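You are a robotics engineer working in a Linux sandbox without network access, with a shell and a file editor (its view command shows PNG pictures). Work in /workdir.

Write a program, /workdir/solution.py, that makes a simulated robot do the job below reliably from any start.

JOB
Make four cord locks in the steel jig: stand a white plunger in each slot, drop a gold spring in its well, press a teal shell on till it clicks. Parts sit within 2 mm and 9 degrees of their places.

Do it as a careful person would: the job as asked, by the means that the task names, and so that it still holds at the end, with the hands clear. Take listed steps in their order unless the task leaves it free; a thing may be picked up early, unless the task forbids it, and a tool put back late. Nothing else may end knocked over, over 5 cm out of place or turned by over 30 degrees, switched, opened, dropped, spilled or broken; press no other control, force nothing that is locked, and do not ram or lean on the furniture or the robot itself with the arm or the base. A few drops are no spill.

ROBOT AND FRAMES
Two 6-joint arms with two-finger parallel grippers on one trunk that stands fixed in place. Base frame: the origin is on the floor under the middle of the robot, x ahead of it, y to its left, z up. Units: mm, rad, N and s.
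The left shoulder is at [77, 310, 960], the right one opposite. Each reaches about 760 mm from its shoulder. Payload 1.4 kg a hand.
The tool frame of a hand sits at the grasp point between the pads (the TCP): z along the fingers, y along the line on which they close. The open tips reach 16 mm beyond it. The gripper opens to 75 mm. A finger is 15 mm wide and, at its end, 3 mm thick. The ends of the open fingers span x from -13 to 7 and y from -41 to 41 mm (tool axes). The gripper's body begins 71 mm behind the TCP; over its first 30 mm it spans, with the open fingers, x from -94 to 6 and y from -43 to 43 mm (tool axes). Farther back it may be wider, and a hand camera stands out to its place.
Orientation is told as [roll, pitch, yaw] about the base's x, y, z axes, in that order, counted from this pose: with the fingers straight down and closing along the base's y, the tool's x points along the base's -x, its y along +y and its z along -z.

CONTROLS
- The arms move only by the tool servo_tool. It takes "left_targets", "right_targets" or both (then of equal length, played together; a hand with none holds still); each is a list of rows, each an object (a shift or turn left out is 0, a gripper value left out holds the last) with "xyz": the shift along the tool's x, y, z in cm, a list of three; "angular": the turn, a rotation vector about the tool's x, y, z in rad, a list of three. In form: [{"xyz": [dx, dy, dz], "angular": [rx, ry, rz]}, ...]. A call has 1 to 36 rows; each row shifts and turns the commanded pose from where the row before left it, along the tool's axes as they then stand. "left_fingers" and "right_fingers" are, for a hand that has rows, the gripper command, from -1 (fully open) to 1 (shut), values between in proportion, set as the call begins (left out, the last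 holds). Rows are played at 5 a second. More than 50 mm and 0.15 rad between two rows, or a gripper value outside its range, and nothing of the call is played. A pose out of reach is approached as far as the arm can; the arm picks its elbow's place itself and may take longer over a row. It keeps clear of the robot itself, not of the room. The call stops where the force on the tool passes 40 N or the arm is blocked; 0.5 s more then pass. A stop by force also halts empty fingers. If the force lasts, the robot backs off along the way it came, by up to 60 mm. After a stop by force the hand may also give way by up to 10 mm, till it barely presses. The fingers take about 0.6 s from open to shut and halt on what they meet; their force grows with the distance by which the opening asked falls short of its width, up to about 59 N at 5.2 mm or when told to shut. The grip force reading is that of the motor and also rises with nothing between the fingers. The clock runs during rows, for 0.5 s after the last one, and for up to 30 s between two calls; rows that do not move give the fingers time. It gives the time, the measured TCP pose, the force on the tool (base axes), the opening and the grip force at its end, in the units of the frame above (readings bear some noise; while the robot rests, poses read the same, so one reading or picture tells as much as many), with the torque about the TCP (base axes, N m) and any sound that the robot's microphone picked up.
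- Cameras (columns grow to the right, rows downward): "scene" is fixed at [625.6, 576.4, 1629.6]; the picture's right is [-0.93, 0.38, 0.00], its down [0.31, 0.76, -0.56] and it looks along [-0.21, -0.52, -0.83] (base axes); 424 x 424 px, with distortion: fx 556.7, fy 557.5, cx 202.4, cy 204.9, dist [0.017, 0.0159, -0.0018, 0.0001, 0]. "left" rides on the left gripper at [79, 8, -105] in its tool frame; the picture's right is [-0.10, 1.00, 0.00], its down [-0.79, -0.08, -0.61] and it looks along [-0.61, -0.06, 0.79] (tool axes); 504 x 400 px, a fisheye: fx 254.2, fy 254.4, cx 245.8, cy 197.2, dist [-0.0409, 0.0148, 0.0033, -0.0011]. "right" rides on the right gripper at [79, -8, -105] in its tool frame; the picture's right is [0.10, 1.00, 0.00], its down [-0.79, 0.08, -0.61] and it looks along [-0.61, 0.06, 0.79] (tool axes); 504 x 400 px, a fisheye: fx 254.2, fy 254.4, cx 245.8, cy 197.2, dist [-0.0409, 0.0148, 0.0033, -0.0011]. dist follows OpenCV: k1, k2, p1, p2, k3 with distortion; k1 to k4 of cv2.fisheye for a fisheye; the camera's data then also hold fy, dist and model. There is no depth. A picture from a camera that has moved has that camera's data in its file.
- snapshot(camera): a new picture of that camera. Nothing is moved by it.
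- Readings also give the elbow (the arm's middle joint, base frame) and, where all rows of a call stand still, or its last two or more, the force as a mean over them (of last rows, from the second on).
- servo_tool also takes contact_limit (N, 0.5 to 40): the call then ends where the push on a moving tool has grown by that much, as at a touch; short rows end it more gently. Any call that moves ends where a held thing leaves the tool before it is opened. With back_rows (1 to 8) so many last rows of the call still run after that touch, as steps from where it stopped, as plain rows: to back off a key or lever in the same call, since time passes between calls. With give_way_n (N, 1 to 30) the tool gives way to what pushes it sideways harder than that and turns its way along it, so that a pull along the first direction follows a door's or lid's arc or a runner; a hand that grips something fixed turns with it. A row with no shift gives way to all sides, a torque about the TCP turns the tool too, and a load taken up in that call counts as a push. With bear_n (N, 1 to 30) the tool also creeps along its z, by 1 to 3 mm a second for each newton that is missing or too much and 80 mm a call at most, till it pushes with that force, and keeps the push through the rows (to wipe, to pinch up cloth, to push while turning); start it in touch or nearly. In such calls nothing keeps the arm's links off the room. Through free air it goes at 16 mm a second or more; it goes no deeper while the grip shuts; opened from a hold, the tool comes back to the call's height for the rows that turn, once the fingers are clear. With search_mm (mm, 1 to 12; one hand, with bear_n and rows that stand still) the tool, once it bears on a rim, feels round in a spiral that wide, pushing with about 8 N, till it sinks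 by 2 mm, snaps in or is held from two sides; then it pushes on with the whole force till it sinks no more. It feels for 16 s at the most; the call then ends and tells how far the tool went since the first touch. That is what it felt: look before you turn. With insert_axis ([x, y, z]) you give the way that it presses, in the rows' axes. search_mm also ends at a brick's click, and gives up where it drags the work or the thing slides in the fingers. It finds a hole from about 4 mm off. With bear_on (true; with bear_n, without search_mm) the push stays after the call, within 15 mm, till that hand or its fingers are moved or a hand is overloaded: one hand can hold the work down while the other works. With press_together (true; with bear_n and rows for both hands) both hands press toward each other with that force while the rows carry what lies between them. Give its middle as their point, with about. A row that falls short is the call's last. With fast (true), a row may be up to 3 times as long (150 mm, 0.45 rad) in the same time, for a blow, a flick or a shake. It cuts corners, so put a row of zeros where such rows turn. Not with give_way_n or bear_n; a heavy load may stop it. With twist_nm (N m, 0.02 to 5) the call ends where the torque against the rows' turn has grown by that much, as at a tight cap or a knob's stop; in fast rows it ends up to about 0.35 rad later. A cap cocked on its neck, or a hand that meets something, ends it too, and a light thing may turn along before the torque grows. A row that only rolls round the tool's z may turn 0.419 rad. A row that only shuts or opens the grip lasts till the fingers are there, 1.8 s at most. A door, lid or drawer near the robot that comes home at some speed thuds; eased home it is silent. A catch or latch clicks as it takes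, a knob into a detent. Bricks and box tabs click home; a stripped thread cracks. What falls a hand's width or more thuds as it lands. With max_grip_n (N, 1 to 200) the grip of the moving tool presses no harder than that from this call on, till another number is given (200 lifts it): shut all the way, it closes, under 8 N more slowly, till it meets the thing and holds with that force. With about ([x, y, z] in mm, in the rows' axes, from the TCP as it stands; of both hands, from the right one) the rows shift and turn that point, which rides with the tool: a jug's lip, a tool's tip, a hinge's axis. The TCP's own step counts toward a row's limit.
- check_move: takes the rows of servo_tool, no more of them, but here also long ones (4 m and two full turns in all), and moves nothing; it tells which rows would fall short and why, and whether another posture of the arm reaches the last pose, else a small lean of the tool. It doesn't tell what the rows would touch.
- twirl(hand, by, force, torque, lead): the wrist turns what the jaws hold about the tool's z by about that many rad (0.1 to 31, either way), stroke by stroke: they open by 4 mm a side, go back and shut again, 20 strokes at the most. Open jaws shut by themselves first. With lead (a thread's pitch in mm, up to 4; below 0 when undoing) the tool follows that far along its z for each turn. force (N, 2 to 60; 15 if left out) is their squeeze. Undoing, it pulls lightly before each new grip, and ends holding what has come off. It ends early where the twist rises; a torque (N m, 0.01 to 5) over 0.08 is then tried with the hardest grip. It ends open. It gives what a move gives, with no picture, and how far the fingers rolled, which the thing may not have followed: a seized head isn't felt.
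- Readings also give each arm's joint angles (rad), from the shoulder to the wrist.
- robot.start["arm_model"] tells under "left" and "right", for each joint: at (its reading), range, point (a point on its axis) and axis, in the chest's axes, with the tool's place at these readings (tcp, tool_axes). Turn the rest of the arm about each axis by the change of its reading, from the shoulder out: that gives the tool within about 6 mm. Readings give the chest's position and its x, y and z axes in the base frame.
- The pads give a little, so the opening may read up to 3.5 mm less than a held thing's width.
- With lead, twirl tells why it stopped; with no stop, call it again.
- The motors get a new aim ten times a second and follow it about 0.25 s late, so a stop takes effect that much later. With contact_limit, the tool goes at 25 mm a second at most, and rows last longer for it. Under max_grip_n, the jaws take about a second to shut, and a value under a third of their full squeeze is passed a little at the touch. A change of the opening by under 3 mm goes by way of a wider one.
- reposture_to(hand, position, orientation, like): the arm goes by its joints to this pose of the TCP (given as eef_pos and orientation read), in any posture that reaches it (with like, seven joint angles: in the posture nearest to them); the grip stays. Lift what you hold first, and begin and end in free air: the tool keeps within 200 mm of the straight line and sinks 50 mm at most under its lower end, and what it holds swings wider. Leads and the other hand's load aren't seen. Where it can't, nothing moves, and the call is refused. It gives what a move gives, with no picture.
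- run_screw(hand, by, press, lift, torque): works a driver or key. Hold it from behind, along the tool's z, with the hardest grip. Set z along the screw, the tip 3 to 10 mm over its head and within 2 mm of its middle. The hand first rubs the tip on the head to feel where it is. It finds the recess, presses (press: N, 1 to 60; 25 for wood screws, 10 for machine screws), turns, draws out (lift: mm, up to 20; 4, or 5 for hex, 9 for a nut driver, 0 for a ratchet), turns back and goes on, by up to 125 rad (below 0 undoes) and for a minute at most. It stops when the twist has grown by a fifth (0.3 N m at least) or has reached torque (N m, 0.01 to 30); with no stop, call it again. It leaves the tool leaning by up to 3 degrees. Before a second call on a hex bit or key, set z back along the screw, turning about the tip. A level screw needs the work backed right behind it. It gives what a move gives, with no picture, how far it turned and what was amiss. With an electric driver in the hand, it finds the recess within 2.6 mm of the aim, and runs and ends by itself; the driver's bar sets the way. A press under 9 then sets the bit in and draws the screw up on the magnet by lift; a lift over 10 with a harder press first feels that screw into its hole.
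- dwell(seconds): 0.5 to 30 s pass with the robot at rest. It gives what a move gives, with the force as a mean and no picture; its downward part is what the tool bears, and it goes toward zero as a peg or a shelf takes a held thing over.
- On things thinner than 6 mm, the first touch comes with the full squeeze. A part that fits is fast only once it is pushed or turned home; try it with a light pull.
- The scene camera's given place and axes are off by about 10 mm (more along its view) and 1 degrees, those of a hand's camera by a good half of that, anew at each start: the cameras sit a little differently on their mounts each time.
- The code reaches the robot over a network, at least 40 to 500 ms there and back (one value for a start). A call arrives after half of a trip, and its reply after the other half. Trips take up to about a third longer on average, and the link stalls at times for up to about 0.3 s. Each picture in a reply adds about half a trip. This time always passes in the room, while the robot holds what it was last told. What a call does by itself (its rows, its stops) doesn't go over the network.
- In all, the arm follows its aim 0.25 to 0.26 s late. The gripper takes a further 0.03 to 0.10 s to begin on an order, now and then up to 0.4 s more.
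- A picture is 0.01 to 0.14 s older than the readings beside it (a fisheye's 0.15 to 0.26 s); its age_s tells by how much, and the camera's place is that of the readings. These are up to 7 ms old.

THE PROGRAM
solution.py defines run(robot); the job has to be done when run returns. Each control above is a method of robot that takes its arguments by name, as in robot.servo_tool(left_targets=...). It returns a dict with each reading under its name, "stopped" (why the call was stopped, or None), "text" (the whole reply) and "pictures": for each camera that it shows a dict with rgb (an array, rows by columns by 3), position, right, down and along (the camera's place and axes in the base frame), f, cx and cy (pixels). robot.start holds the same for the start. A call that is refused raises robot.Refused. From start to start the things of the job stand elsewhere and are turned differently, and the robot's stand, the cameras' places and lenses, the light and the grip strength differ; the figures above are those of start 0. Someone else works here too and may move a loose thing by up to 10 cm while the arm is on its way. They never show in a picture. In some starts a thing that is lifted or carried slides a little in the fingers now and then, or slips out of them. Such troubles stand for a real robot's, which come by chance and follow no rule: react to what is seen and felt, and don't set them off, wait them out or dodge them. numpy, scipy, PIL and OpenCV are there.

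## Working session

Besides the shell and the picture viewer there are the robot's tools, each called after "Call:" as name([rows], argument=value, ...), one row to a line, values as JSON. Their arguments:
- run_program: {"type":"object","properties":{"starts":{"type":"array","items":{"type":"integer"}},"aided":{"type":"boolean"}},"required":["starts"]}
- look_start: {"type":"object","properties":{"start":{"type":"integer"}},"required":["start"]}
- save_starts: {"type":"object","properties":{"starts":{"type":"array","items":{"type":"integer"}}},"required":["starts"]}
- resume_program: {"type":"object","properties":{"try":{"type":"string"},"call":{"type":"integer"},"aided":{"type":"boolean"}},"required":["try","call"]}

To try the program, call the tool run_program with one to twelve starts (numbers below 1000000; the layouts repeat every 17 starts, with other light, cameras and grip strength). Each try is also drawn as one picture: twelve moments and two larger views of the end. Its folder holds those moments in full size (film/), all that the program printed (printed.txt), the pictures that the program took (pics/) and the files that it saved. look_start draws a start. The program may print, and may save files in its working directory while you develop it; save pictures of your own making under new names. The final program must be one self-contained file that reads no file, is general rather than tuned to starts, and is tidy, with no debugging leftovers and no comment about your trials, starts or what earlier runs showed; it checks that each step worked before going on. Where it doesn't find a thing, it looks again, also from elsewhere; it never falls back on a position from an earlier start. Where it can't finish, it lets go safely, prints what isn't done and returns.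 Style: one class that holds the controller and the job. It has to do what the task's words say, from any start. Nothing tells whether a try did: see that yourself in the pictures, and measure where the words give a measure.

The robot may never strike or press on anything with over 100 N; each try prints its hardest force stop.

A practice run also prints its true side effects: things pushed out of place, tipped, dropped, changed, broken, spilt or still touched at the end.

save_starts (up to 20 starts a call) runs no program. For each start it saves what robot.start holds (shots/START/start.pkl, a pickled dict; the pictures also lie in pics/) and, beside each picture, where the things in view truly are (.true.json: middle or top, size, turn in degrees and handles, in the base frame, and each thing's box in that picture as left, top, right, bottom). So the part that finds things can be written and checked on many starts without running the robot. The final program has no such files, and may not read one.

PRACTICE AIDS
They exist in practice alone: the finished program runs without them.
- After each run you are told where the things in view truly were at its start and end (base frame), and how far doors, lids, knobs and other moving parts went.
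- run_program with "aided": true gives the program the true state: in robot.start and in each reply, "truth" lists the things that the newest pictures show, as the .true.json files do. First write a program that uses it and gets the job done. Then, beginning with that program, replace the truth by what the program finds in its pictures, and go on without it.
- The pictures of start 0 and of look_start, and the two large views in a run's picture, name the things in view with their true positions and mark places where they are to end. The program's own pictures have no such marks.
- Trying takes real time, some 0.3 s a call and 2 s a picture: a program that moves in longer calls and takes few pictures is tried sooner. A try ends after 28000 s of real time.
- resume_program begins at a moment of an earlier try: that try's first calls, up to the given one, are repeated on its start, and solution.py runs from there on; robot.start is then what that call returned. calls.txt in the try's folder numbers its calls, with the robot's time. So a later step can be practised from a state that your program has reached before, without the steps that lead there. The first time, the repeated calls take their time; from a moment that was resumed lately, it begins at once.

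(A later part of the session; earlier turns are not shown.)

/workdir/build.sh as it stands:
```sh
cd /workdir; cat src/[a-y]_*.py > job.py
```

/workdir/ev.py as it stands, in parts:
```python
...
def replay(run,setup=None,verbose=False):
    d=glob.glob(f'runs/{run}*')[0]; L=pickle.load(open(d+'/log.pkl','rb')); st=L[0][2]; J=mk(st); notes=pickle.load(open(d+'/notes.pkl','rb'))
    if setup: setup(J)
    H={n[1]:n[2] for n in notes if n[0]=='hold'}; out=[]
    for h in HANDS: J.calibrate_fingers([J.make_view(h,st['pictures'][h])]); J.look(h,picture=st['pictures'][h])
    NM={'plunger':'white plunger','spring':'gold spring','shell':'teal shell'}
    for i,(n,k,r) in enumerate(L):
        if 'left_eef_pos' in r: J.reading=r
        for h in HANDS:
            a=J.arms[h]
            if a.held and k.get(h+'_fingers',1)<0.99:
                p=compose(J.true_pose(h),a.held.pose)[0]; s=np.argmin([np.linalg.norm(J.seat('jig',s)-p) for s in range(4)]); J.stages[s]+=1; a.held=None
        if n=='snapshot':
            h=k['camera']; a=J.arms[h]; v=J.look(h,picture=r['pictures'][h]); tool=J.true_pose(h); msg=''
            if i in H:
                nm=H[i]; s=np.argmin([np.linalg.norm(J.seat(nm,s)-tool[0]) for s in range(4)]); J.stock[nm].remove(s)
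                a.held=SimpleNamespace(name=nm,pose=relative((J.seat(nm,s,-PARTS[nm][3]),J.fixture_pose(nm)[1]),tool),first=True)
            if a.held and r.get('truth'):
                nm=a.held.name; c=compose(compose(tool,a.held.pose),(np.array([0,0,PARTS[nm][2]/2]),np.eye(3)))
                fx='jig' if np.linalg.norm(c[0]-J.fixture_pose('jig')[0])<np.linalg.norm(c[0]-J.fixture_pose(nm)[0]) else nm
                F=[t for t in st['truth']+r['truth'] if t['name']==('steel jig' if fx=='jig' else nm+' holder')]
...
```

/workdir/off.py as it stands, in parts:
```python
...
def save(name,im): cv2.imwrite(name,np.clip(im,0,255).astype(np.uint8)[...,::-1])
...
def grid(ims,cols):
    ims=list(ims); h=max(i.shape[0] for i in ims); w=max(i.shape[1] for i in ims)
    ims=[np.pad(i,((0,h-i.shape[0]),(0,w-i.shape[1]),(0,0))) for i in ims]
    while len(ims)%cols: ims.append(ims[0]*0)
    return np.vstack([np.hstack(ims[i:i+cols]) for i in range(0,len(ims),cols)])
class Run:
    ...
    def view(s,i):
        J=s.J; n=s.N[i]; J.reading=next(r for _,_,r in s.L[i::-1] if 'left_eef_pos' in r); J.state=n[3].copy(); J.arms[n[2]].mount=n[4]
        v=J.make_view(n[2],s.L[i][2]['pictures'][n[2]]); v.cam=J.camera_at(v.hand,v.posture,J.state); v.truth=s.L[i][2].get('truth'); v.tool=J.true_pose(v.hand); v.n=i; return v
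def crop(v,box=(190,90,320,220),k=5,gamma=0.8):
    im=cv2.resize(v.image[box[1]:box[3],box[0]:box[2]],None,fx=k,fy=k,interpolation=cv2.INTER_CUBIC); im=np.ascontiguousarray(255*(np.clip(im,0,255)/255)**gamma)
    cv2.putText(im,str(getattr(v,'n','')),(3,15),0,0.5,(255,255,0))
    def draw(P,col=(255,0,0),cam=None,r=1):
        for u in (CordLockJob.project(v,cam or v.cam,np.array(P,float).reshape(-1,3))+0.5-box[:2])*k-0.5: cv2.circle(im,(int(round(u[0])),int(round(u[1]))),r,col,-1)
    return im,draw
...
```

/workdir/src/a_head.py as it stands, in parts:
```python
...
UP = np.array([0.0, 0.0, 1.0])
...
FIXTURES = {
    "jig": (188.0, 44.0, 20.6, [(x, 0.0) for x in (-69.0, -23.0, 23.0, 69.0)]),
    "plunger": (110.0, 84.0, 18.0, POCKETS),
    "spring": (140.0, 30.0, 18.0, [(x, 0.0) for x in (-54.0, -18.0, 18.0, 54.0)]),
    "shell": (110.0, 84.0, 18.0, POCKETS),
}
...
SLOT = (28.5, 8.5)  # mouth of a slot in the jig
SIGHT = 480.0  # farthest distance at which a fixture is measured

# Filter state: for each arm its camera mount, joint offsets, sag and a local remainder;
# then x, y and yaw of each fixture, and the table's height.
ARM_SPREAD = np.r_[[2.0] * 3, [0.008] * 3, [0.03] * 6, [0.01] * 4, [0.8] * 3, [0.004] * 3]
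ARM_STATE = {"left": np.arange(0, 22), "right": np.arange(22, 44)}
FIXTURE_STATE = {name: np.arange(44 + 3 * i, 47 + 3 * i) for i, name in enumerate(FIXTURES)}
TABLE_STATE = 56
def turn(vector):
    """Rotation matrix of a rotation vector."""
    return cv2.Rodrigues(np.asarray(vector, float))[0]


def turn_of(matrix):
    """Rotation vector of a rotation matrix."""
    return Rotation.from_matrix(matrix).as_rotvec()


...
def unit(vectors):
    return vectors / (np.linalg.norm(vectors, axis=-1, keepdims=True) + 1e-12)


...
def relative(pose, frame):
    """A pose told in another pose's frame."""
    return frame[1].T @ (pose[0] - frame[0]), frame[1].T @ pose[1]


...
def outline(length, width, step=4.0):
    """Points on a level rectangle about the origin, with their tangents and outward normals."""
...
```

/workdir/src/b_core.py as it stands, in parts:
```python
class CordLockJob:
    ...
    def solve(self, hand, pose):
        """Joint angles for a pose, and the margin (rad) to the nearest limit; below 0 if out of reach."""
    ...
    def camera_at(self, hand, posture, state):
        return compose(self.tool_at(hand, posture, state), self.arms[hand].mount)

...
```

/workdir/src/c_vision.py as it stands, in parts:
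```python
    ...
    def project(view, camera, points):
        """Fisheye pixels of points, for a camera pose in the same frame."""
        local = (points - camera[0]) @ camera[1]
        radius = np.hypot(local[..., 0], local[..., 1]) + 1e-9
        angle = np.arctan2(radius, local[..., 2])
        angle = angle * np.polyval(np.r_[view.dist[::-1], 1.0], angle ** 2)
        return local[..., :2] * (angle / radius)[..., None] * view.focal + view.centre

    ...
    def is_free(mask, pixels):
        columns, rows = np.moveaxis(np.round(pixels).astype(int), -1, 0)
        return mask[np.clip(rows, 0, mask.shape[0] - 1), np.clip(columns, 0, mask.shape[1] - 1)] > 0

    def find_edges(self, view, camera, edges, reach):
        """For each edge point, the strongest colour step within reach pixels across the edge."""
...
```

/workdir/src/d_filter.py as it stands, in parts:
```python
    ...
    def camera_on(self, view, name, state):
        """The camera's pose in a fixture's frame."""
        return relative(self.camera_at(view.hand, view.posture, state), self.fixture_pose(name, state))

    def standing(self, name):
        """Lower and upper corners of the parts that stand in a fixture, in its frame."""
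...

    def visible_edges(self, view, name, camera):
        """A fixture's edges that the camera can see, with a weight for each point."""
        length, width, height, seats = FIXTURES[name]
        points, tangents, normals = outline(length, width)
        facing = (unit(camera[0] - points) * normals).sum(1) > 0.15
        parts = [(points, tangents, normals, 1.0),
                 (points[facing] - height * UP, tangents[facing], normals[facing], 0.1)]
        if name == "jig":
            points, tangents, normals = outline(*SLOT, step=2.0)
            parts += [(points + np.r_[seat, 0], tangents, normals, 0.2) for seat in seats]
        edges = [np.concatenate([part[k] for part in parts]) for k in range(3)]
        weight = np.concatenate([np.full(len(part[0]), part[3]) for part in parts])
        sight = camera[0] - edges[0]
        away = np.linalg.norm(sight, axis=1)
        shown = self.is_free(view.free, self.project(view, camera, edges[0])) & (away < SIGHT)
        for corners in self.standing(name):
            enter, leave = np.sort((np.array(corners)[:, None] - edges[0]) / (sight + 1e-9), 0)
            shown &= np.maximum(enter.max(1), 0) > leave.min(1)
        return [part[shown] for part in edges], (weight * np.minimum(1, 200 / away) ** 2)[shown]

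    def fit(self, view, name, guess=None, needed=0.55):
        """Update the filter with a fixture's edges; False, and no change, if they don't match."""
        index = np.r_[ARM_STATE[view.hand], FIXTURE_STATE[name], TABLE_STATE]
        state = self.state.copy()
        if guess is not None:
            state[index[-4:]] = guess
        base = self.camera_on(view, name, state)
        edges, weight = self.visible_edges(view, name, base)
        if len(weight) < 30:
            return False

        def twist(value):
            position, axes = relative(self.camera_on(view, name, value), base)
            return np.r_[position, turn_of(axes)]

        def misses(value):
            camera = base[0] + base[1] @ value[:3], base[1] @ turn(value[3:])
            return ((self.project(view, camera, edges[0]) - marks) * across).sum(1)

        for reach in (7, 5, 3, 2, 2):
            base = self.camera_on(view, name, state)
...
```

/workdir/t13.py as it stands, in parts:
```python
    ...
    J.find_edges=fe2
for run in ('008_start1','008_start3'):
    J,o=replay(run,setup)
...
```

View /workdir/pics/m.png

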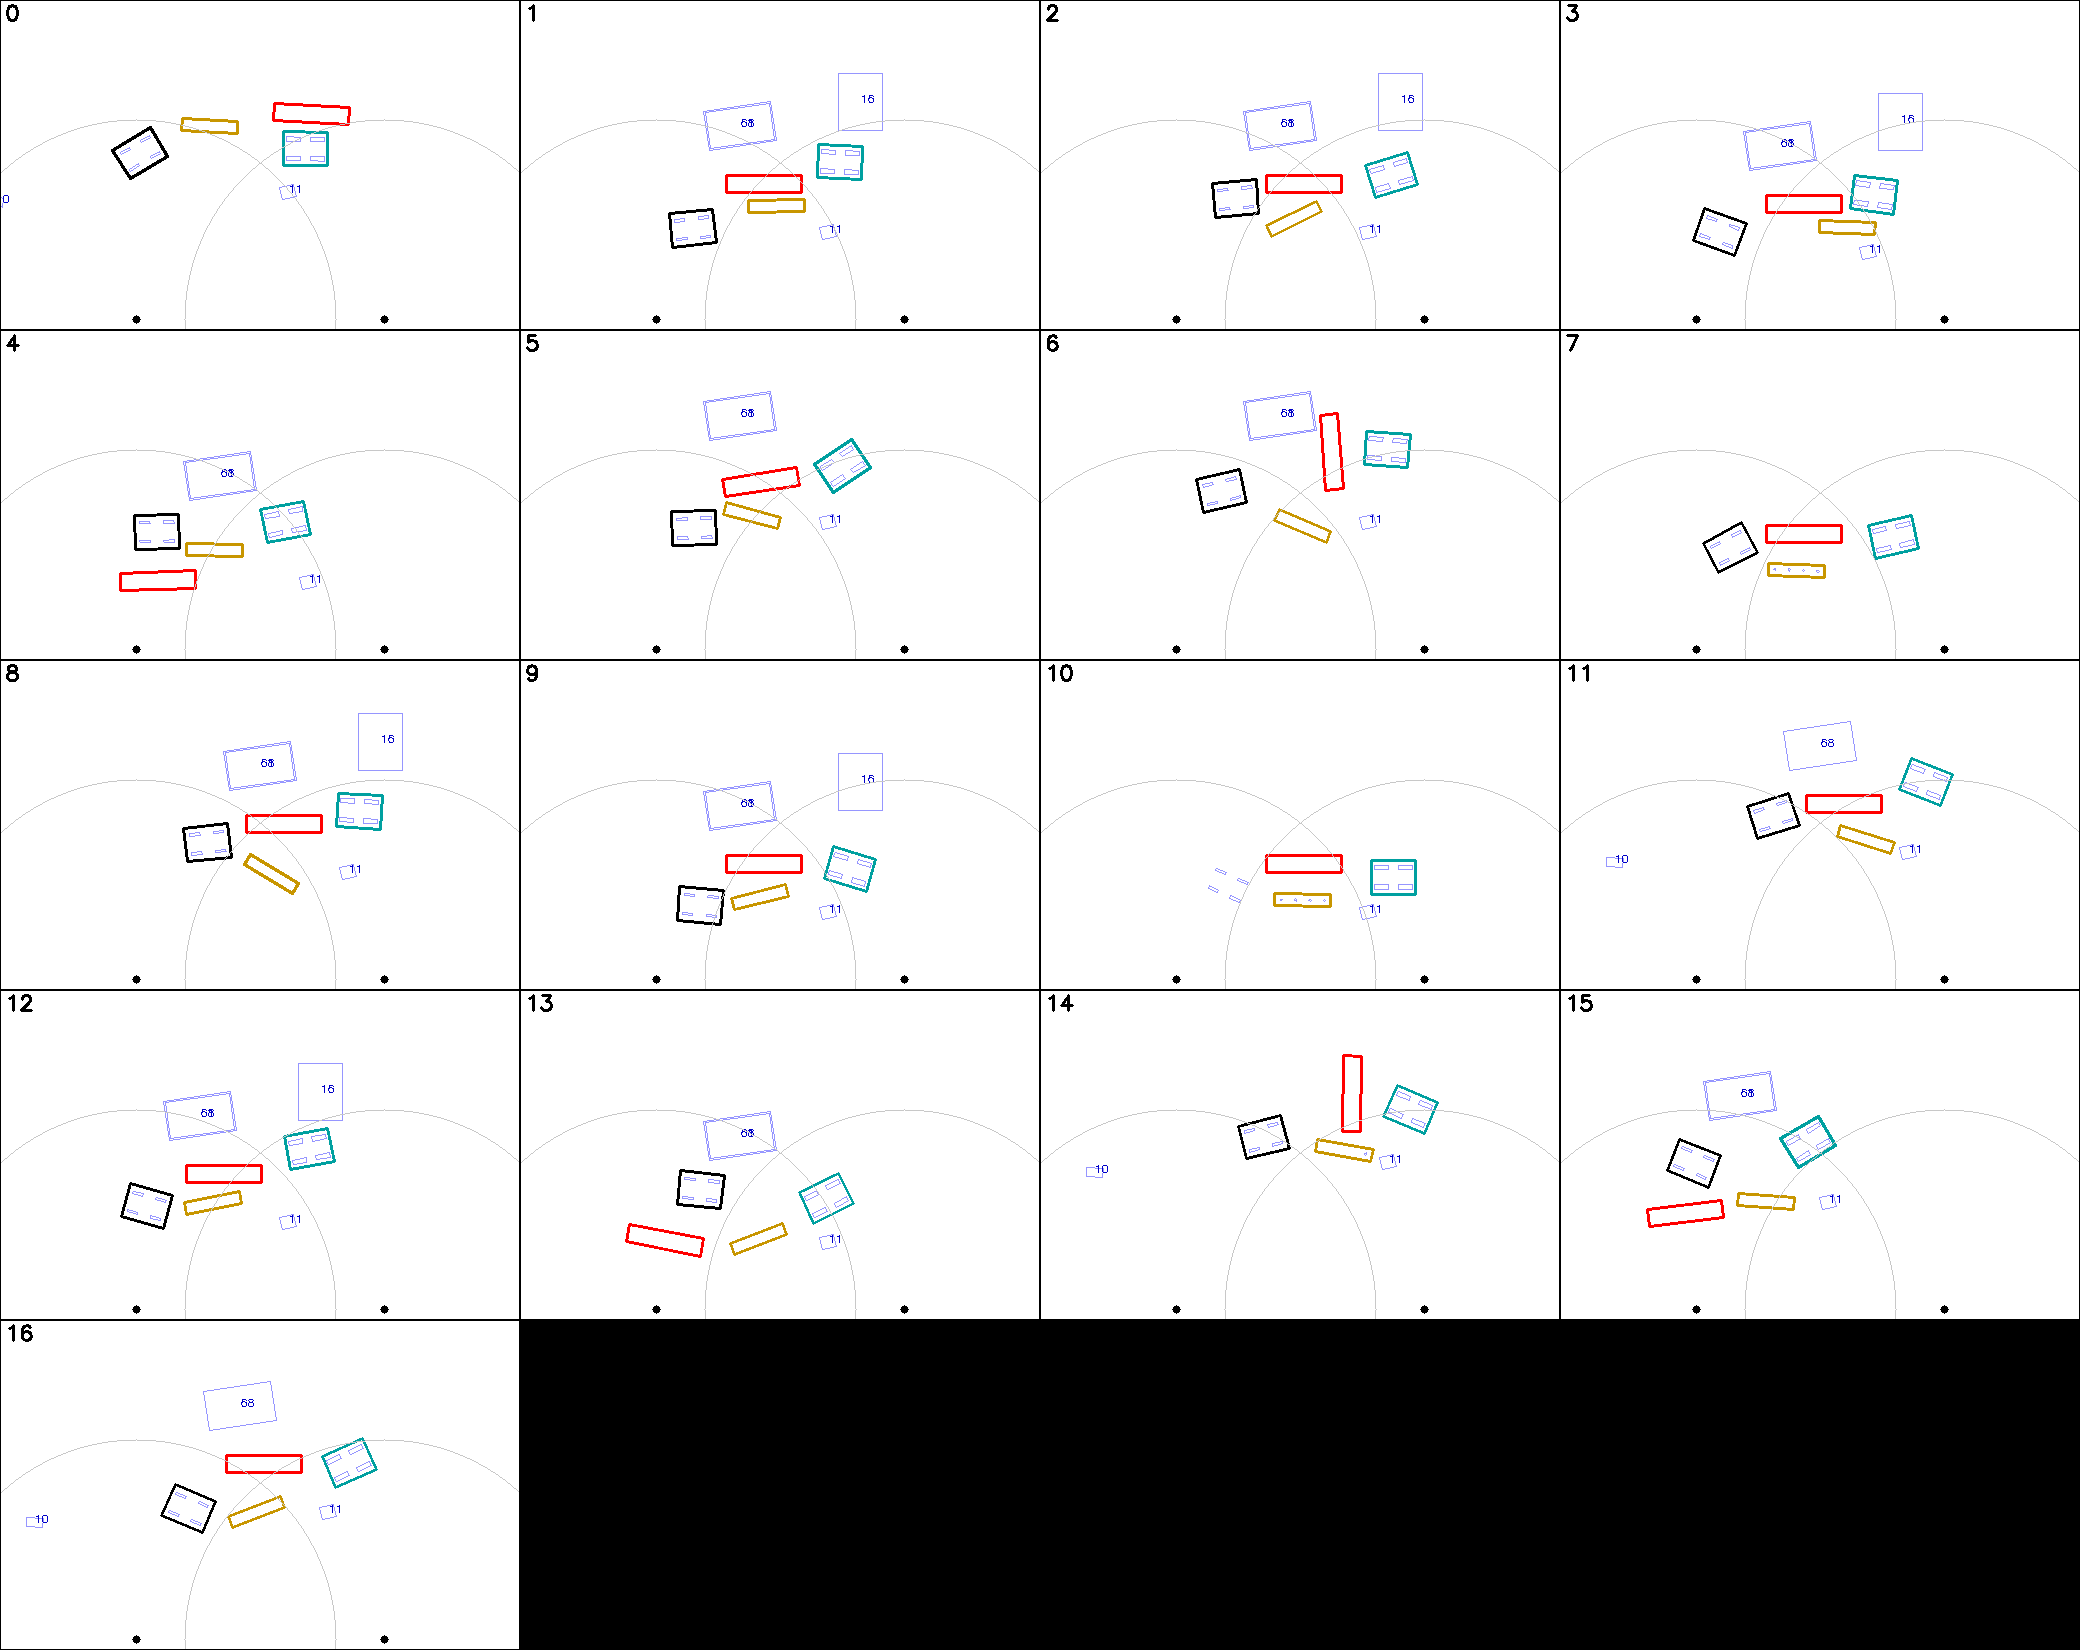

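```bash
cd /workdir && cat > ev2.py <<'E'
from ev import *
A=[]
for run in ('008_start1','008_start3'):
    J,out=replay(run); A+=out
    print(run,'table',J.state[-1])
    for o in out:
        if o[3]=='jig' and o[7]>770: print('  ',o[1],o[2],o[4],round(o[7]))
E=np.array([o[4] for o in A if o[3]=='jig' and o[7]>770]); print(E.mean(0),E.std(0))
E
sh build.sh; time python3 ev2.py
```

```text
008_start1 table 738.2882050938844
   20 plunger [ 0.68  0.22 -1.59] 790
   22 plunger [-0.79  0.23 -1.18] 776
   24 plunger [-0.85  0.15 -1.42] 773
   29 plunger [-0.89 -0.05 -1.68] 772
   53 plunger [ 0.52  0.65 -0.92] 791
   55 plunger [ 0.23  0.42 -1.55] 775
   57 plunger [ 0.42 -1.04 -0.72] 772
   59 plunger [-0.13 -1.   -2.05] 772
   87 spring [-0.19  0.62 -1.65] 802
   89 spring [-0.24  0.24 -1.14] 787
   98 spring [-0.18  0.12 -1.58] 785
   101 spring [-0.06 -0.18 -1.27] 785
   103 spring [-0.41  0.42 -1.23] 785
   105 spring [-0.47  0.51 -1.54] 782
   107 spring [ 0.06 -0.14 -1.47] 781
   109 spring [ 0.1  -0.   -1.35] 779
   131 spring [-0.02 -0.16 -1.55] 803
   133 spring [-0.09  0.56 -0.52] 787
   135 spring [ 0.05  0.3  -0.87] 785
   144 spring [ 0.31  0.28 -0.61] 784
   146 spring [ 0.21  0.58 -0.83] 783
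   148 spring [-0.23 -0.12 -1.06] 782
   150 spring [ 0.09 -0.36 -1.21] 779
   152 spring [ 0.25  0.61 -0.82] 777
   187 shell [ 0.67 -0.51 -1.27] 807
   189 shell [ 0.65 -0.49 -0.93] 797
   195 shell [ 1.29 -1.42 -0.87] 793
   196 shell [ 0.62 -0.81 -1.26] 793
   198 shell [-0.16 -0.01 -1.57] 789
   200 shell [ 0.13 -0.32 -0.8 ] 784
   202 shell [ 0.25 -0.41 -1.14] 782
   204 shell [ 0.7  -0.53 -1.43] 780
   206 shell [ 0.7  -0.86 -1.75] 778
   208 shell [-0.04 -0.35 -1.52] 777
   210 shell [-0.04 -0.38 -1.31] 777
   233 shell [ 1.23  0.32 -0.11] 810
   235 shell [ 1.09 -0.15 -0.82] 795
   249 shell [ 2.29 -0.87  0.67] 793
   255 shell [ 0.57  0.47 -0.03] 781
   257 shell [ 0.55  0.33 -0.6 ] 779
   259 shell [ 1.03  0.06 -0.47] 779
   261 shell [ 1.44 -0.2  -0.14] 778
   263 shell [ 0.8  -0.16 -0.08] 777
008_start3 table 735.1690426444975
   20 plunger [ 1.64  0.47 -3.7 ] 792
   31 plunger [ 0.81 -0.92 -3.21] 774
   71 plunger [ 0.57  0.63 -0.24] 791
   73 plunger [-0.48  0.17 -0.55] 774
   77 plunger [-0.5   0.38  0.02] 772
   84 plunger [ 0.04  0.43 -0.59] 772
   108 spring [-0.25  0.52 -1.76] 799
   110 spring [-0.08  0.51 -1.96] 783
   119 spring [ 0.01  0.81 -1.86] 784
   128 spring [ 0.1   0.59 -1.44] 784
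   130 spring [-0.43  0.17 -1.36] 783
   132 spring [-0.13  0.93 -1.68] 781
   134 spring [ 0.16  0.5  -1.17] 779
   136 spring [ 0.05  0.64 -1.11] 777
   162 spring [ 0.22 -0.67 -1.13] 798
   164 spring [ 0.08 -0.24 -0.71] 784
   171 spring [ 0.17  0.14 -1.12] 784
   180 spring [-0.1  -0.15 -1.23] 785
   182 spring [-0.01 -0.33 -1.07] 784
   184 spring [ 0.21 -0.49 -1.74] 782
   186 spring [ 0.08 -0.38 -0.75] 780
   188 spring [-0.21 -0.18 -1.42] 778
   214 shell [-0.01 -0.06 -0.63] 812
   216 shell [-0.34  0.35 -0.05] 797
   219 shell [-0.14  0.27 -0.49] 793
   226 shell [-0.55 -0.22  0.12] 792
   228 shell [-0.54 -0.2  -0.35] 789
   230 shell [-0.34  0.67 -0.55] 784
   232 shell [-0.27  0.48 -0.58] 779
   234 shell [ 0.38  0.05 -0.13] 776
   236 shell [-0.7   0.09 -0.66] 773
   238 shell [-0.36  0.2  -0.92] 772
   240 shell [-0.13  0.11 -1.22] 772
   274 shell [-0.77  1.1   0.34] 809
   284 shell [ 0.22  0.66 -0.28] 782
   288 shell [ 0.16  1.23 -0.07] 774
   290 shell [ 0.58  1.42 -0.35] 773
   292 shell [ 1.07  1.51 -1.07] 772
   294 shell [ 1.31  1.64 -1.54] 771
[ 0.17  0.11 -1.02] [0.59 0.58 0.69]
real	0m33.400s
user	0m33.411s
sys	0m0.528s
```

```bash
cd /workdir && python3 - <<'E'
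import re
p='src/d_filter.py'; s=open(p).read()
a=s.index('    def visible_edges'); 
new='''    def visible_edges(self, view, name, camera):
        """A fixture's edges that the camera can see, with each point's weight and share in the edge biases."""
        length, width, height, seats = FIXTURES[name]
        points, tangents, normals = outline(length, width)
        facing = (unit(camera[0] - points) * normals).sum(1) > 0.15
        parts = [(points, tangents, normals), (points[facing] - height * UP, tangents[facing], normals[facing])]
        if name == "jig":
            points, tangents, normals = outline(*SLOT, step=2.0)
            parts += [(points + np.r_[seat, 0], tangents, normals) for seat in seats]
        edges = [np.concatenate([part[k] for part in parts]) for k in range(3)]
        kind = np.concatenate([np.full(len(part[0]), min(k, 2)) for k, part in enumerate(parts)])
        sides = np.c_[edges[2][:, :2] > 0, edges[2][:, :2] < 0]
        biases = np.hstack([np.c_[kind == k, sides * (kind == k)[:, None]] * np.repeat(EDGE_BIAS[k], [1, 4]) for k in range(3)])
        sight = camera[0] - edges[0]
        away = np.linalg.norm(sight, axis=1)
        shown = self.is_free(view.free, self.project(view, camera, edges[0])) & (away < SIGHT)
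        for corners in self.standing(name):
            enter, leave = np.sort((np.array(corners)[:, None] - edges[0]) / (sight + 1e-9), 0)
            shown &= np.maximum(enter.max(1), 0) > leave.min(1)
        weight = np.array(EDGE_WEIGHT)[kind] * np.minimum(1, 200 / away) ** 2
        return [part[shown] for part in edges], weight[shown], biases[shown]

    def fit(self, view, name, guess=None, needed=0.55):
        """Update the filter with a fixture's edges; False, and no change, if they don't match."""
        index = np.r_[ARM_STATE[view.hand], FIXTURE_STATE[name], TABLE_STATE]
        state = self.state.copy()
        if guess is not None:
            state[index[-4:]] = guess

        def twist(value):
            position, axes = relative(self.camera_on(view, name, value), base)
            return np.r_[position, turn_of(axes)]

        def misses(value):
            camera = base[0] + base[1] @ value[:3], base[1] @ turn(value[3:6])
            return ((self.project(view, camera, edges[0]) - marks) * across).sum(1) + biases @ value[6:]

        for reach in (7, 5, 3, 2, 2):
            base = self.camera_on(view, name, state)
            edges, weight, biases = self.visible_edges(view, name, base)
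            if len(weight) < 30:
                return False
            marks, across, strength = self.find_edges(view, base, edges, reach)
            value = np.zeros(6 + biases.shape[1])
            one, lift = np.eye(len(value)), np.zeros((len(value), len(state)))
            lift[:6, index] = np.stack([twist(state + 1e-4 * h) for h in np.eye(len(state))[index]], 1) / 1e-4
            expected, spread = lift @ (self.state - state), lift @ self.spread @ lift.T
            spread[6:, 6:] = one[6:, 6:]
            for scale in (reach / 2, reach / 4, reach / 5):
                miss = misses(value)
                slopes = np.c_[np.stack([misses(value + h) - miss for h in 1e-4 * one[:6]], 1) / 1e-4, biases]
                weighted = slopes.T * weight * np.minimum(strength / 8, 1) ** 2 / (1 + (miss / scale) ** 2) ** 2 / 0.6 ** 2
                information = weighted @ slopes
                pull = np.linalg.solve(one + information @ spread, weighted @ (slopes @ (value - expected) - miss))
                value = expected + spread @ pull
            state = self.state + self.spread @ lift.T @ pull
        hits, ends = (np.abs(misses(value)) < 0.9) & (strength > 2.5), edges[2][:, 0] != 0
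        match = min((weight * hits)[side].sum() / (weight[side].sum() + 0.3) for side in (ends, ~ends))
        surprise = np.sqrt(pull @ spread @ pull)
        view.seen[name] = match, surprise, misses(value), weight, strength, value[6:], biases
        if match < needed or surprise > 7:
            return False
        gain = self.spread @ lift.T
        self.spread = self.spread - gain @ np.linalg.solve(one + information @ spread, information) @ gain.T
        self.state, self.spread = state, (self.spread + self.spread.T) / 2
        return True

'''
open(p,'w').write(s[:a]+new)
p='src/a_head.py'; s=open(p).read()
s=s.replace('''
# Filter state''','''
# A fixture's top edges, foot edges and slot edges: their weights, and by how many pixels blur and
# glare may shift them outward, all alike and side by side.
EDGE_WEIGHT = (1.0, 0.1, 0.3)
EDGE_BIAS = ((0.4, 0.15), (0.5, 0.5), (0.5, 0.4))

# Filter state''')
open(p,'w').write(s)
E
sh build.sh; time python3 ev2.py
```

```text
008_start1 table 739.1084558793694
   20 plunger [-0.62 -0.19 -0.69] 791
   29 plunger [-2.83 -0.38 -0.18] 774
   53 plunger [-0.03  0.4  -0.1 ] 792
   55 plunger [-0.39  0.36 -0.71] 776
   57 plunger [-0.24 -1.06  0.18] 773
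   59 plunger [-0.82 -1.01 -1.05] 773
   87 spring [-0.74  0.74 -1.22] 803
   89 spring [-0.61  0.25 -0.8 ] 787
   98 spring [-0.52  0.09 -1.22] 786
   101 spring [-0.39 -0.25 -0.93] 785
   103 spring [-0.74  0.32 -0.92] 785
   105 spring [-0.76  0.39 -1.25] 783
   107 spring [-0.21 -0.28 -1.17] 781
   109 spring [-0.15 -0.15 -1.07] 779
   131 spring [-0.4  -0.24 -1.09] 804
   133 spring [-0.4   0.5  -0.12] 788
   135 spring [-0.22  0.23 -0.52] 785
   144 spring [-0.    0.22 -0.18] 785
   146 spring [-0.03  0.47 -0.63] 783
   148 spring [-0.47 -0.2  -0.8 ] 782
   150 spring [-0.13 -0.43 -0.94] 779
   152 spring [ 0.03  0.56 -0.57] 777
   187 shell [ 1.05 -0.87 -3.53] 804
   189 shell [ 1.46 -0.59 -2.85] 795
   195 shell [ 2.1  -1.46 -2.5 ] 791
   196 shell [ 1.45 -0.87 -2.85] 791
   198 shell [ 0.72 -0.04 -3.28] 788
   200 shell [ 0.95 -0.35 -2.27] 783
   202 shell [ 1.1  -0.42 -2.67] 780
   204 shell [ 1.57 -0.55 -3.16] 778
   206 shell [ 1.53 -0.85 -3.29] 777
   208 shell [ 0.87 -0.32 -3.39] 776
   210 shell [ 0.9  -0.33 -3.26] 775
   233 shell [ 0.26 -0.    0.4 ] 810
   235 shell [ 0.27 -0.5  -0.47] 796
   249 shell [ 1.44 -1.19  1.09] 793
   251 shell [ 0.97 -0.57  0.04] 789
   253 shell [ 0.28 -0.29  0.15] 784
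   255 shell [-0.17  0.2   0.36] 781
   257 shell [-0.1   0.05 -0.21] 780
   259 shell [ 0.38 -0.21 -0.19] 779
   261 shell [ 0.71 -0.44 -0.01] 778
   263 shell [ 0.01 -0.42  0.07] 777
008_start3 table 737.0992807369722
   22 plunger [ 0.73 -0.99 -2.47] 775
   71 plunger [ 0.58  0.42 -0.25] 791
   73 plunger [-0.55  0.02 -0.42] 775
   77 plunger [-0.66  0.24  0.4 ] 772
   84 plunger [-0.15  0.3  -0.15] 773
   108 spring [-0.68  0.14 -1.2 ] 800
   110 spring [-0.37  0.15 -1.48] 784
   119 spring [-0.25  0.47 -1.42] 785
   128 spring [-0.19  0.23 -0.98] 784
   130 spring [-0.69 -0.19 -0.93] 783
   132 spring [-0.39  0.58 -1.24] 782
   134 spring [-0.09  0.16 -0.73] 779
   136 spring [-0.16  0.32 -0.75] 777
   162 spring [-0.39 -0.8  -0.5 ] 798
   164 spring [-0.45 -0.37 -0.13] 785
   171 spring [-0.37  0.01 -0.52] 784
   180 spring [-0.65 -0.38 -0.66] 785
   182 spring [-0.57 -0.52 -0.48] 785
   184 spring [-0.33 -0.68 -1.18] 783
   186 spring [-0.44 -0.57 -0.18] 781
   188 spring [-0.69 -0.38 -0.89] 778
   214 shell [ 0.02  0.01 -1.81] 811
   216 shell [-0.42  0.5  -0.94] 796
   219 shell [-0.29  0.42 -1.13] 792
   226 shell [-0.59  0.02 -0.83] 791
   228 shell [-0.58  0.09 -1.3 ] 788
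   230 shell [-0.38  0.95 -1.34] 784
   232 shell [-0.4   0.7  -1.11] 779
   234 shell [ 0.2   0.26 -0.44] 776
   236 shell [-0.97  0.27 -0.8 ] 773
   238 shell [-0.64  0.35 -1.01] 772
   240 shell [-0.32  0.3  -1.53] 771
   274 shell [-0.16  0.91 -0.37] 809
   276 shell [ 0.47  0.45 -1.21] 796
   279 shell [-0.07  0.76 -0.92] 792
   280 shell [-0.07  0.76 -0.97] 792
   282 shell [ 0.6   1.22 -0.18] 787
   284 shell [ 0.08  0.56 -0.88] 781
   286 shell [ 0.12  1.26 -1.16] 777
   288 shell [ 0.13  1.1  -0.55] 773
   290 shell [ 0.71  1.31 -0.77] 772
   292 shell [ 0.78  1.3  -1.38] 772
   294 shell [ 0.9   1.37 -1.98] 771
[-0.01  0.04 -1.01] [0.73 0.6  0.95]
real	0m33.177s
user	0m33.329s
sys	0m0.531s
```

```bash
cd /workdir && python3 ev.py 008_start1 | cut -c1-220 | head -70; cat src/zz* 2>/dev/null
```

```text
3 l {'jig': (0.87, 1.2), 'plunger': (0.97, 2.2), 'spring': (0.84, 0.7)}  [ 0.09  0.14 -0.04] 
5 l {'jig': (0.88, 1.5), 'plunger': (0.86, 1.8)}  [0.36 0.36 0.01] 
8 l {'jig': (0.9, 0.9), 'plunger': (0.72, 1.4)}  [0.26 0.46 0.11] 
13 l {'jig': (0.89, 1.0), 'plunger': (0.58, 1.2)}  [0.24 0.45 0.03] plunger plunger err [-0.64  0.31 -0.5 ]
15 l {'jig': (0.87, 1.4), 'plunger': (0.9, 1.4)}  [-0.02  0.32 -0.3 ] plunger plunger err [-0.2  -0.12 -0.85]
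20 l {'jig': (0.61, 2.1), 'spring': (0.38, 1.2), 'shell': (0.92, 1.9)} {'spring'} [-0.43  0.28  0.07] plunger jig err [-0.62 -0.19 -0.69]
22 l {'jig': (0.47, 1.3), 'spring': (0.84, 2.1), 'shell': (0.93, 1.2)} {'jig'} [-0.43  0.71  0.18] 
24 l {'jig': (0.21, 1.6), 'spring': (0.81, 1.2), 'shell': (0.94, 0.6)} {'jig'} [-0.49  0.81  0.26] 
29 l {'jig': (0.69, 1.3), 'spring': (0.82, 1.5), 'shell': (0.88, 0.5)}  [-0.49  0.76  0.08] plunger jig err [-2.83 -0.38 -0.18]
31 l {'jig': (0.92, 1.1), 'spring': (0.75, 1.6), 'shell': (0.9, 1.4)}  [-0.3   0.79  0.63] plunger jig err [-2.2  -0.19 -0.3 ]
35 l {'jig': (0.63, 2.1), 'spring': (0.82, 1.6), 'shell': (0.87, 0.7)}  [-0.46  0.87 -0.25] 
39 l {'jig': (0.93, 1.7), 'plunger': (0.96, 0.7), 'spring': (0.04, 0.1)} {'spring'} [ 0.59 -0.16  0.15] 
41 l {'plunger': (0.98, 1.2)}  [0.25 0.12 0.43] 
44 l {'plunger': (0.9, 1.0)}  [0.2  0.19 0.6 ] 
46 l {'plunger': (0.97, 0.8)}  [0.2  0.32 0.64] plunger plunger err [ 0.73  0.66 -0.5 ]
48 l {'jig': (0.81, 0.7), 'plunger': (0.98, 0.7)}  [-0.09  0.31  0.38] plunger plunger err [-0.43  0.44 -0.3 ]
53 l {'jig': (0.94, 1.7), 'spring': (0.96, 0.9)}  [ 0.08 -0.67  0.57] plunger jig err [-0.03  0.4  -0.1 ]
55 l {'jig': (0.89, 1.7), 'spring': (0.94, 0.7)}  [-0.49 -0.18  0.46] plunger jig err [-0.39  0.36 -0.71]
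57 l {'jig': (0.9, 2.4), 'spring': (0.94, 1.3)}  [-1.05  0.29  0.55] plunger jig err [-0.24 -1.06  0.18]
59 l {'jig': (0.9, 2.0), 'spring': (0.95, 0.8)}  [-1.34  0.37  0.19] plunger jig err [-0.82 -1.01 -1.05]
61 l {'jig': (0.91, 2.5), 'spring': (0.96, 1.4)}  [-0.11 -0.07  0.71] plunger jig err [-0.74  0.17 -1.16]
65 l {'jig': (0.88, 1.8), 'spring': (0.96, 1.2)}  [-0.38  0.21 -0.18] 
69 l {'jig': (0.97, 1.9), 'spring': (0.97, 1.4), 'shell': (0.86, 0.2)}  [ 0.09  0.54 -0.46] 
71 l {'jig': (0.84, 2.4), 'spring': (0.98, 2.0)}  [ 0.64  1.4  -0.59] 
76 l {'jig': (0.9, 1.5), 'spring': (0.97, 1.5)}  [ 0.35  1.19 -0.68] 
80 l {'jig': (0.89, 1.9), 'spring': (0.98, 1.8)}  [-0.07  0.72 -0.68] spring spring err [ 0.22  0.22 -1.  ]
82 l {'jig': (0.87, 1.7), 'spring': (0.98, 1.3)}  [-0.25  0.64 -1.01] spring spring err [-0.29  0.89 -0.35]
87 l {'jig': (0.93, 1.7), 'spring': (0.98, 1.3), 'shell': (0.9, 1.1)}  [-0.3  -0.46  0.16] spring jig err [-0.74  0.74 -1.22]
89 l {'jig': (0.93, 1.3), 'spring': (0.98, 1.2), 'shell': (0.9, 0.8)}  [-0.16 -0.38  0.12] spring jig err [-0.61  0.25 -0.8 ]
98 l {'jig': (0.92, 2.2), 'spring': (0.98, 1.1), 'shell': (0.87, 0.8)}  [ 0.12  0.07 -0.29] spring jig err [-0.52  0.09 -1.22]
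101 l {'jig': (0.93, 2.0), 'spring': (0.98, 1.1), 'shell': (0.88, 0.7)}  [ 0.4   0.45 -0.27] spring jig err [-0.39 -0.25 -0.93]
103 l {'jig': (0.93, 1.6), 'spring': (0.98, 1.4), 'shell': (0.9, 1.0)}  [0.3  0.22 0.19] spring jig err [-0.74  0.32 -0.92]
105 l {'jig': (0.93, 1.8), 'spring': (0.98, 1.1), 'shell': (0.87, 0.7)}  [ 0.11 -0.09  0.09] spring jig err [-0.76  0.39 -1.25]
107 l {'jig': (0.92, 1.6), 'spring': (0.98, 0.8), 'shell': (0.86, 0.6)}  [0.31 0.15 0.08] spring jig err [-0.21 -0.28 -1.17]
109 l {'jig': (0.92, 1.8), 'spring': (0.98, 0.9), 'shell': (0.88, 0.7)}  [0.49 0.48 0.19] spring jig err [-0.15 -0.15 -1.07]
112 l {'jig': (0.93, 2.1), 'spring': (0.98, 0.8), 'shell': (0.89, 0.7)}  [ 0.37  0.66 -0.59] 
116 l {'jig': (0.91, 1.9), 'spring': (0.97, 1.1), 'shell': (0.86, 0.6)}  [ 0.66  0.45 -0.53] 
118 l {'jig': (0.82, 2.4), 'spring': (0.96, 1.2)}  [1.11 1.23 0.01] 
122 l {'jig': (0.8, 1.4), 'spring': (0.97, 1.0)}  [ 0.46  0.79 -0.06] 
124 l {'jig': (0.8, 1.0), 'spring': (0.96, 1.2)}  [ 0.59  1.03 -0.04] spring spring err [-0.22 -0.22  0.  ]
126 l {'jig': (0.82, 1.8), 'spring': (0.97, 1.2)}  [ 0.35  0.9  -0.74] spring spring err [-0.21  0.56 -0.52]
131 l {'jig': (0.95, 2.0), 'plunger': (0.97, 0.7), 'spring': (0.98, 0.8), 'shell': (0.92, 0.7)}  [-0.07 -0.79  0.19] spring jig err [-0.4  -0.24 -1.09]
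133 l {'jig': (0.89, 1.3), 'plunger': (0.97, 0.4), 'spring': (0.98, 0.8), 'shell': (0.92, 0.8)}  [-0.   -0.53  0.28] spring jig err [-0.4   0.5  -0.12]
135 l {'jig': (0.86, 2.4), 'plunger': (0.97, 0.6), 'spring': (0.98, 1.3), 'shell': (0.91, 0.6)}  [-0.38 -1.17  0.36] spring jig err [-0.22  0.23 -0.52]
144 l {'jig': (0.93, 2.4), 'plunger': (0.97, 0.5), 'spring': (0.98, 1.4), 'shell': (0.86, 0.5)}  [-0.11 -0.59 -0.35] spring jig err [-0.    0.22 -0.18]
146 l {'jig': (0.85, 2.1), 'spring': (0.98, 1.3), 'shell': (0.92, 0.8)}  [ 0.03 -0.36  0.45] spring jig err [-0.03  0.47 -0.63]
148 l {'jig': (0.87, 1.3), 'spring': (0.98, 0.8), 'shell': (0.92, 0.7)}  [ 0.06 -0.41  0.29] spring jig err [-0.47 -0.2  -0.8 ]
150 l {'jig': (0.88, 1.5), 'spring': (0.98, 0.9), 'shell': (0.91, 0.8)}  [ 0.35 -0.18  0.26] spring jig err [-0.13 -0.43 -0.94]
152 l {'jig': (0.89, 1.5), 'spring': (0.98, 0.9), 'shell': (0.91, 0.6)}  [ 0.15 -0.46  0.14] spring jig err [ 0.03  0.56 -0.57]
155 l {'jig': (0.89, 2.0), 'plunger': (0.97, 0.4), 'spring': (0.98, 0.5), 'shell': (0.87, 0.5)}  [-0.11 -0.5  -0.38] 
160 r {'jig': (0.8, 1.2), 'shell': (0.65, 6.2)}  [-0.24 -0.26  0.18] 
162 r {'shell': (0.84, 4.0)}  [-0.6   0.77  0.19] 
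171 r {'shell': (0.64, 3.2)}  [-0.76  1.19  0.28] 
180 r {'shell': (0.9, 2.7)}  [-0.85  0.85 -0.09] shell shell err [ 0.38 -1.44  0.  ]
182 r {'shell': (0.93, 2.3)}  [-0.71  0.19 -0.54] shell shell err [-0.07 -1.09 -0.53]
187 r {'jig': (0.81, 2.2), 'plunger': (0.13, 0.0), 'spring': (0.67, 4.1)} {'plunger'} [ 0.43  0.78 -0.79] shell jig err [ 1.05 -0.87 -3.53]
189 r {'jig': (0.87, 1.5), 'plunger': (0.86, 2.9), 'spring': (0.6, 0.9)}  [ 0.35  0.92 -0.82] shell jig err [ 1.46 -0.59 -2.85]
195 r {'jig': (0.85, 1.7), 'plunger': (0.93, 1.3), 'spring': (0.83, 1.0)}  [ 0.67  0.82 -0.84] shell jig err [ 2.1  -1.46 -2.5 ]
196 r {'jig': (0.81, 2.4), 'plunger': (0.93, 0.9), 'spring': (0.75, 1.0)}  [ 0.28  0.35 -0.97] shell jig err [ 1.45 -0.87 -2.85]
198 r {'jig': (0.85, 1.1), 'plunger': (0.92, 0.6), 'spring': (0.83, 0.8)}  [ 0.37  0.42 -0.62] shell jig err [ 0.72 -0.04 -3.28]
200 r {'jig': (0.89, 1.4), 'plunger': (0.9, 0.5), 'spring': (0.83, 1.1)}  [ 0.65  0.34 -0.65] shell jig err [ 0.95 -0.35 -2.27]
202 r {'jig': (0.93, 0.8), 'plunger': (0.89, 0.5), 'spring': (0.83, 0.7)}  [ 0.53  0.35 -0.5 ] shell jig err [ 1.1  -0.42 -2.67]
204 r {'jig': (0.8, 1.4), 'spring': (0.83, 0.8)}  [ 0.84  0.35 -0.33] shell jig err [ 1.57 -0.55 -3.16]
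206 r {'jig': (0.85, 1.9), 'plunger': (0.85, 0.3), 'spring': (0.83, 0.8)}  [0.41 0.58 0.04] shell jig err [ 1.53 -0.85 -3.29]
208 r {'jig': (0.81, 2.0), 'plunger': (0.85, 0.3), 'spring': (0.83, 0.8)}  [0.81 0.59 0.27] shell jig err [ 0.87 -0.32 -3.39]
210 r {'jig': (0.81, 1.9), 'spring': (0.83, 1.6)}  [1.   0.56 0.81] shell jig err [ 0.9  -0.33 -3.26]
214 r {'jig': (0.66, 2.5), 'spring': (0.83, 3.6)}  [ 0.51 -0.13 -0.79] 
218 r {'jig': (0.93, 2.3), 'spring': (0.94, 0.5), 'shell': (0.98, 3.1)}  [-0.73  0.32 -1.42] 
220 r {'jig': (0.86, 1.1), 'spring': (0.94, 0.7), 'shell': (0.91, 2.7)}  [-0.46  0.87 -0.61] 
223 r {'jig': (0.76, 1.2), 'spring': (0.95, 1.2), 'shell': (0.95, 1.6)}  [-0.12  0.47 -0.55] 
```

```bash
cd /workdir && cat > v4.py <<'E'
# replay with the current code, draw overlays of chosen looks
from ev import *
import ev
I=list(map(int,sys.argv[2].split(','))); box=tuple(map(int,sys.argv[3].split(','))) if len(sys.argv)>3 else (100,0,400,260); k=float(sys.argv[4]) if len(sys.argv)>4 else 2
d=glob.glob(f'runs/{sys.argv[1]}*')[0]; L=pickle.load(open(d+'/log.pkl','rb')); ids=[i for i,(n,_,_) in enumerate(L) if n=='snapshot']; ims=[]; cnt=[-2]
old=CordLockJob.look
def look(J,*a,**kw):
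    v=old(J,*a,**kw); c=cnt[0]; cnt[0]+=1
    if c>=0 and ids[c] in I:
        v.n=ids[c]; v.cam=J.camera_at(v.hand,v.posture,J.state); im,d=crop(v,box,k)
        for n in FIXTURES:
            cam=J.camera_on(v,n,J.state); e,w,_=J.visible_edges(v,n,cam)
            if len(w)<5: continue
            m,ac,st=J.find_edges(v,cam,e,3); d(e[0],cam=cam)
            for u in (m[st>2.5]+0.5-box[:2])*k-0.5: cv2.circle(im,(int(round(u[0])),int(round(u[1]))),1,(0,255,0),-1)
            if n in v.seen: print(v.n,n,v.seen[n][:2],v.seen[n][5])
        ims.append(im)
        if len(ims)==len(I): save('pics/m.png',grid(ims,min(3,len(ims)))); sys.exit()
    return v
CordLockJob.look=look
replay(sys.argv[1])
E
python3 v4.py 008_start1 13,20,22,24,160,171 80,0,420,300 2
```

```text
13 jig (np.float64(0.8893847415418206), np.float64(0.9751783105822424)) [ 0.08 -0.1   0.07  0.    0.06 -0.03  0.   -0.04  0.    0.   -0.63 -0.09 -0.26  0.   -0.16]
13 plunger (np.float64(0.5750798722044729), np.float64(1.187711448947957)) [-0.95  0.03 -0.18  0.06 -0.27  0.    0.    0.    0.    0.    0.    0.    0.    0.    0.  ]
20 jig (np.float64(0.6062699698901808), np.float64(2.130499021023773)) [ 0.01  0.    0.11 -0.03 -0.08  0.    0.    0.    0.    0.   -0.68 -0.12 -0.56 -0.01  0.15]
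20 spring (np.float64(0.3781918953639088), np.float64(1.2112796197587536)) [-0.74  0.11 -0.27  0.16 -0.27 -0.27  0.05  0.    0.   -0.32  0.    0.    0.    0.    0.  ]
20 shell (np.float64(0.9238932587109747), np.float64(1.872351809867225)) [ 0.46  0.26  0.    0.   -0.08 -0.1  -0.1   0.    0.    0.    0.    0.    0.    0.    0.  ]
22 jig (np.float64(0.47058823529411764), np.float64(1.3229497929349265)) [ 0.35  0.    0.09  0.    0.04  0.    0.    0.    0.    0.   -0.36 -0.   -0.3  -0.07  0.09]
22 spring (np.float64(0.8438870451190849), np.float64(2.1002392242128476)) [-0.68 -0.18 -0.07 -0.03  0.03 -0.27 -0.04  0.    0.   -0.23  0.    0.    0.    0.    0.  ]
22 shell (np.float64(0.9344295536543022), np.float64(1.1732553969421486)) [ 0.76  0.22  0.    0.    0.06 -0.14 -0.14  0.    0.    0.    0.    0.    0.    0.    0.  ]
24 jig (np.float64(0.2142857142857143), np.float64(1.5789995524336802)) [ 0.5   0.    0.03  0.    0.16  0.    0.    0.    0.    0.   -0.37 -0.03 -0.23 -0.02 -0.03]
24 spring (np.float64(0.812980179576545), np.float64(1.1733463354127391)) [-0.44 -0.19  0.   -0.09  0.11 -0.12  0.    0.    0.   -0.12  0.    0.    0.    0.    0.  ]
24 shell (np.float64(0.9350738892238057), np.float64(0.6356946776952362)) [ 0.5   0.11  0.    0.    0.08 -0.09 -0.09  0.    0.    0.    0.    0.    0.    0.    0.  ]
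160 jig (np.float64(0.8025247165511843), np.float64(1.2414992263814735)) [ 0.26  0.    0.    0.02  0.07 -0.01  0.    0.   -0.01  0.   -0.06  0.    0.01 -0.01 -0.05]
160 shell (np.float64(0.6515098294606599), np.float64(6.154669967026757)) [ 0.39 -0.    0.2  -0.4   0.36 -0.12  0.    0.   -0.12  0.    0.    0.    0.    0.    0.  ]
171 shell (np.float64(0.6372726450460577), np.float64(3.2207530559397695)) [ 1.59 -0.    0.03  0.34  0.23 -0.19  0.    0.   -0.19  0.    0.    0.    0.    0.    0.  ]
```

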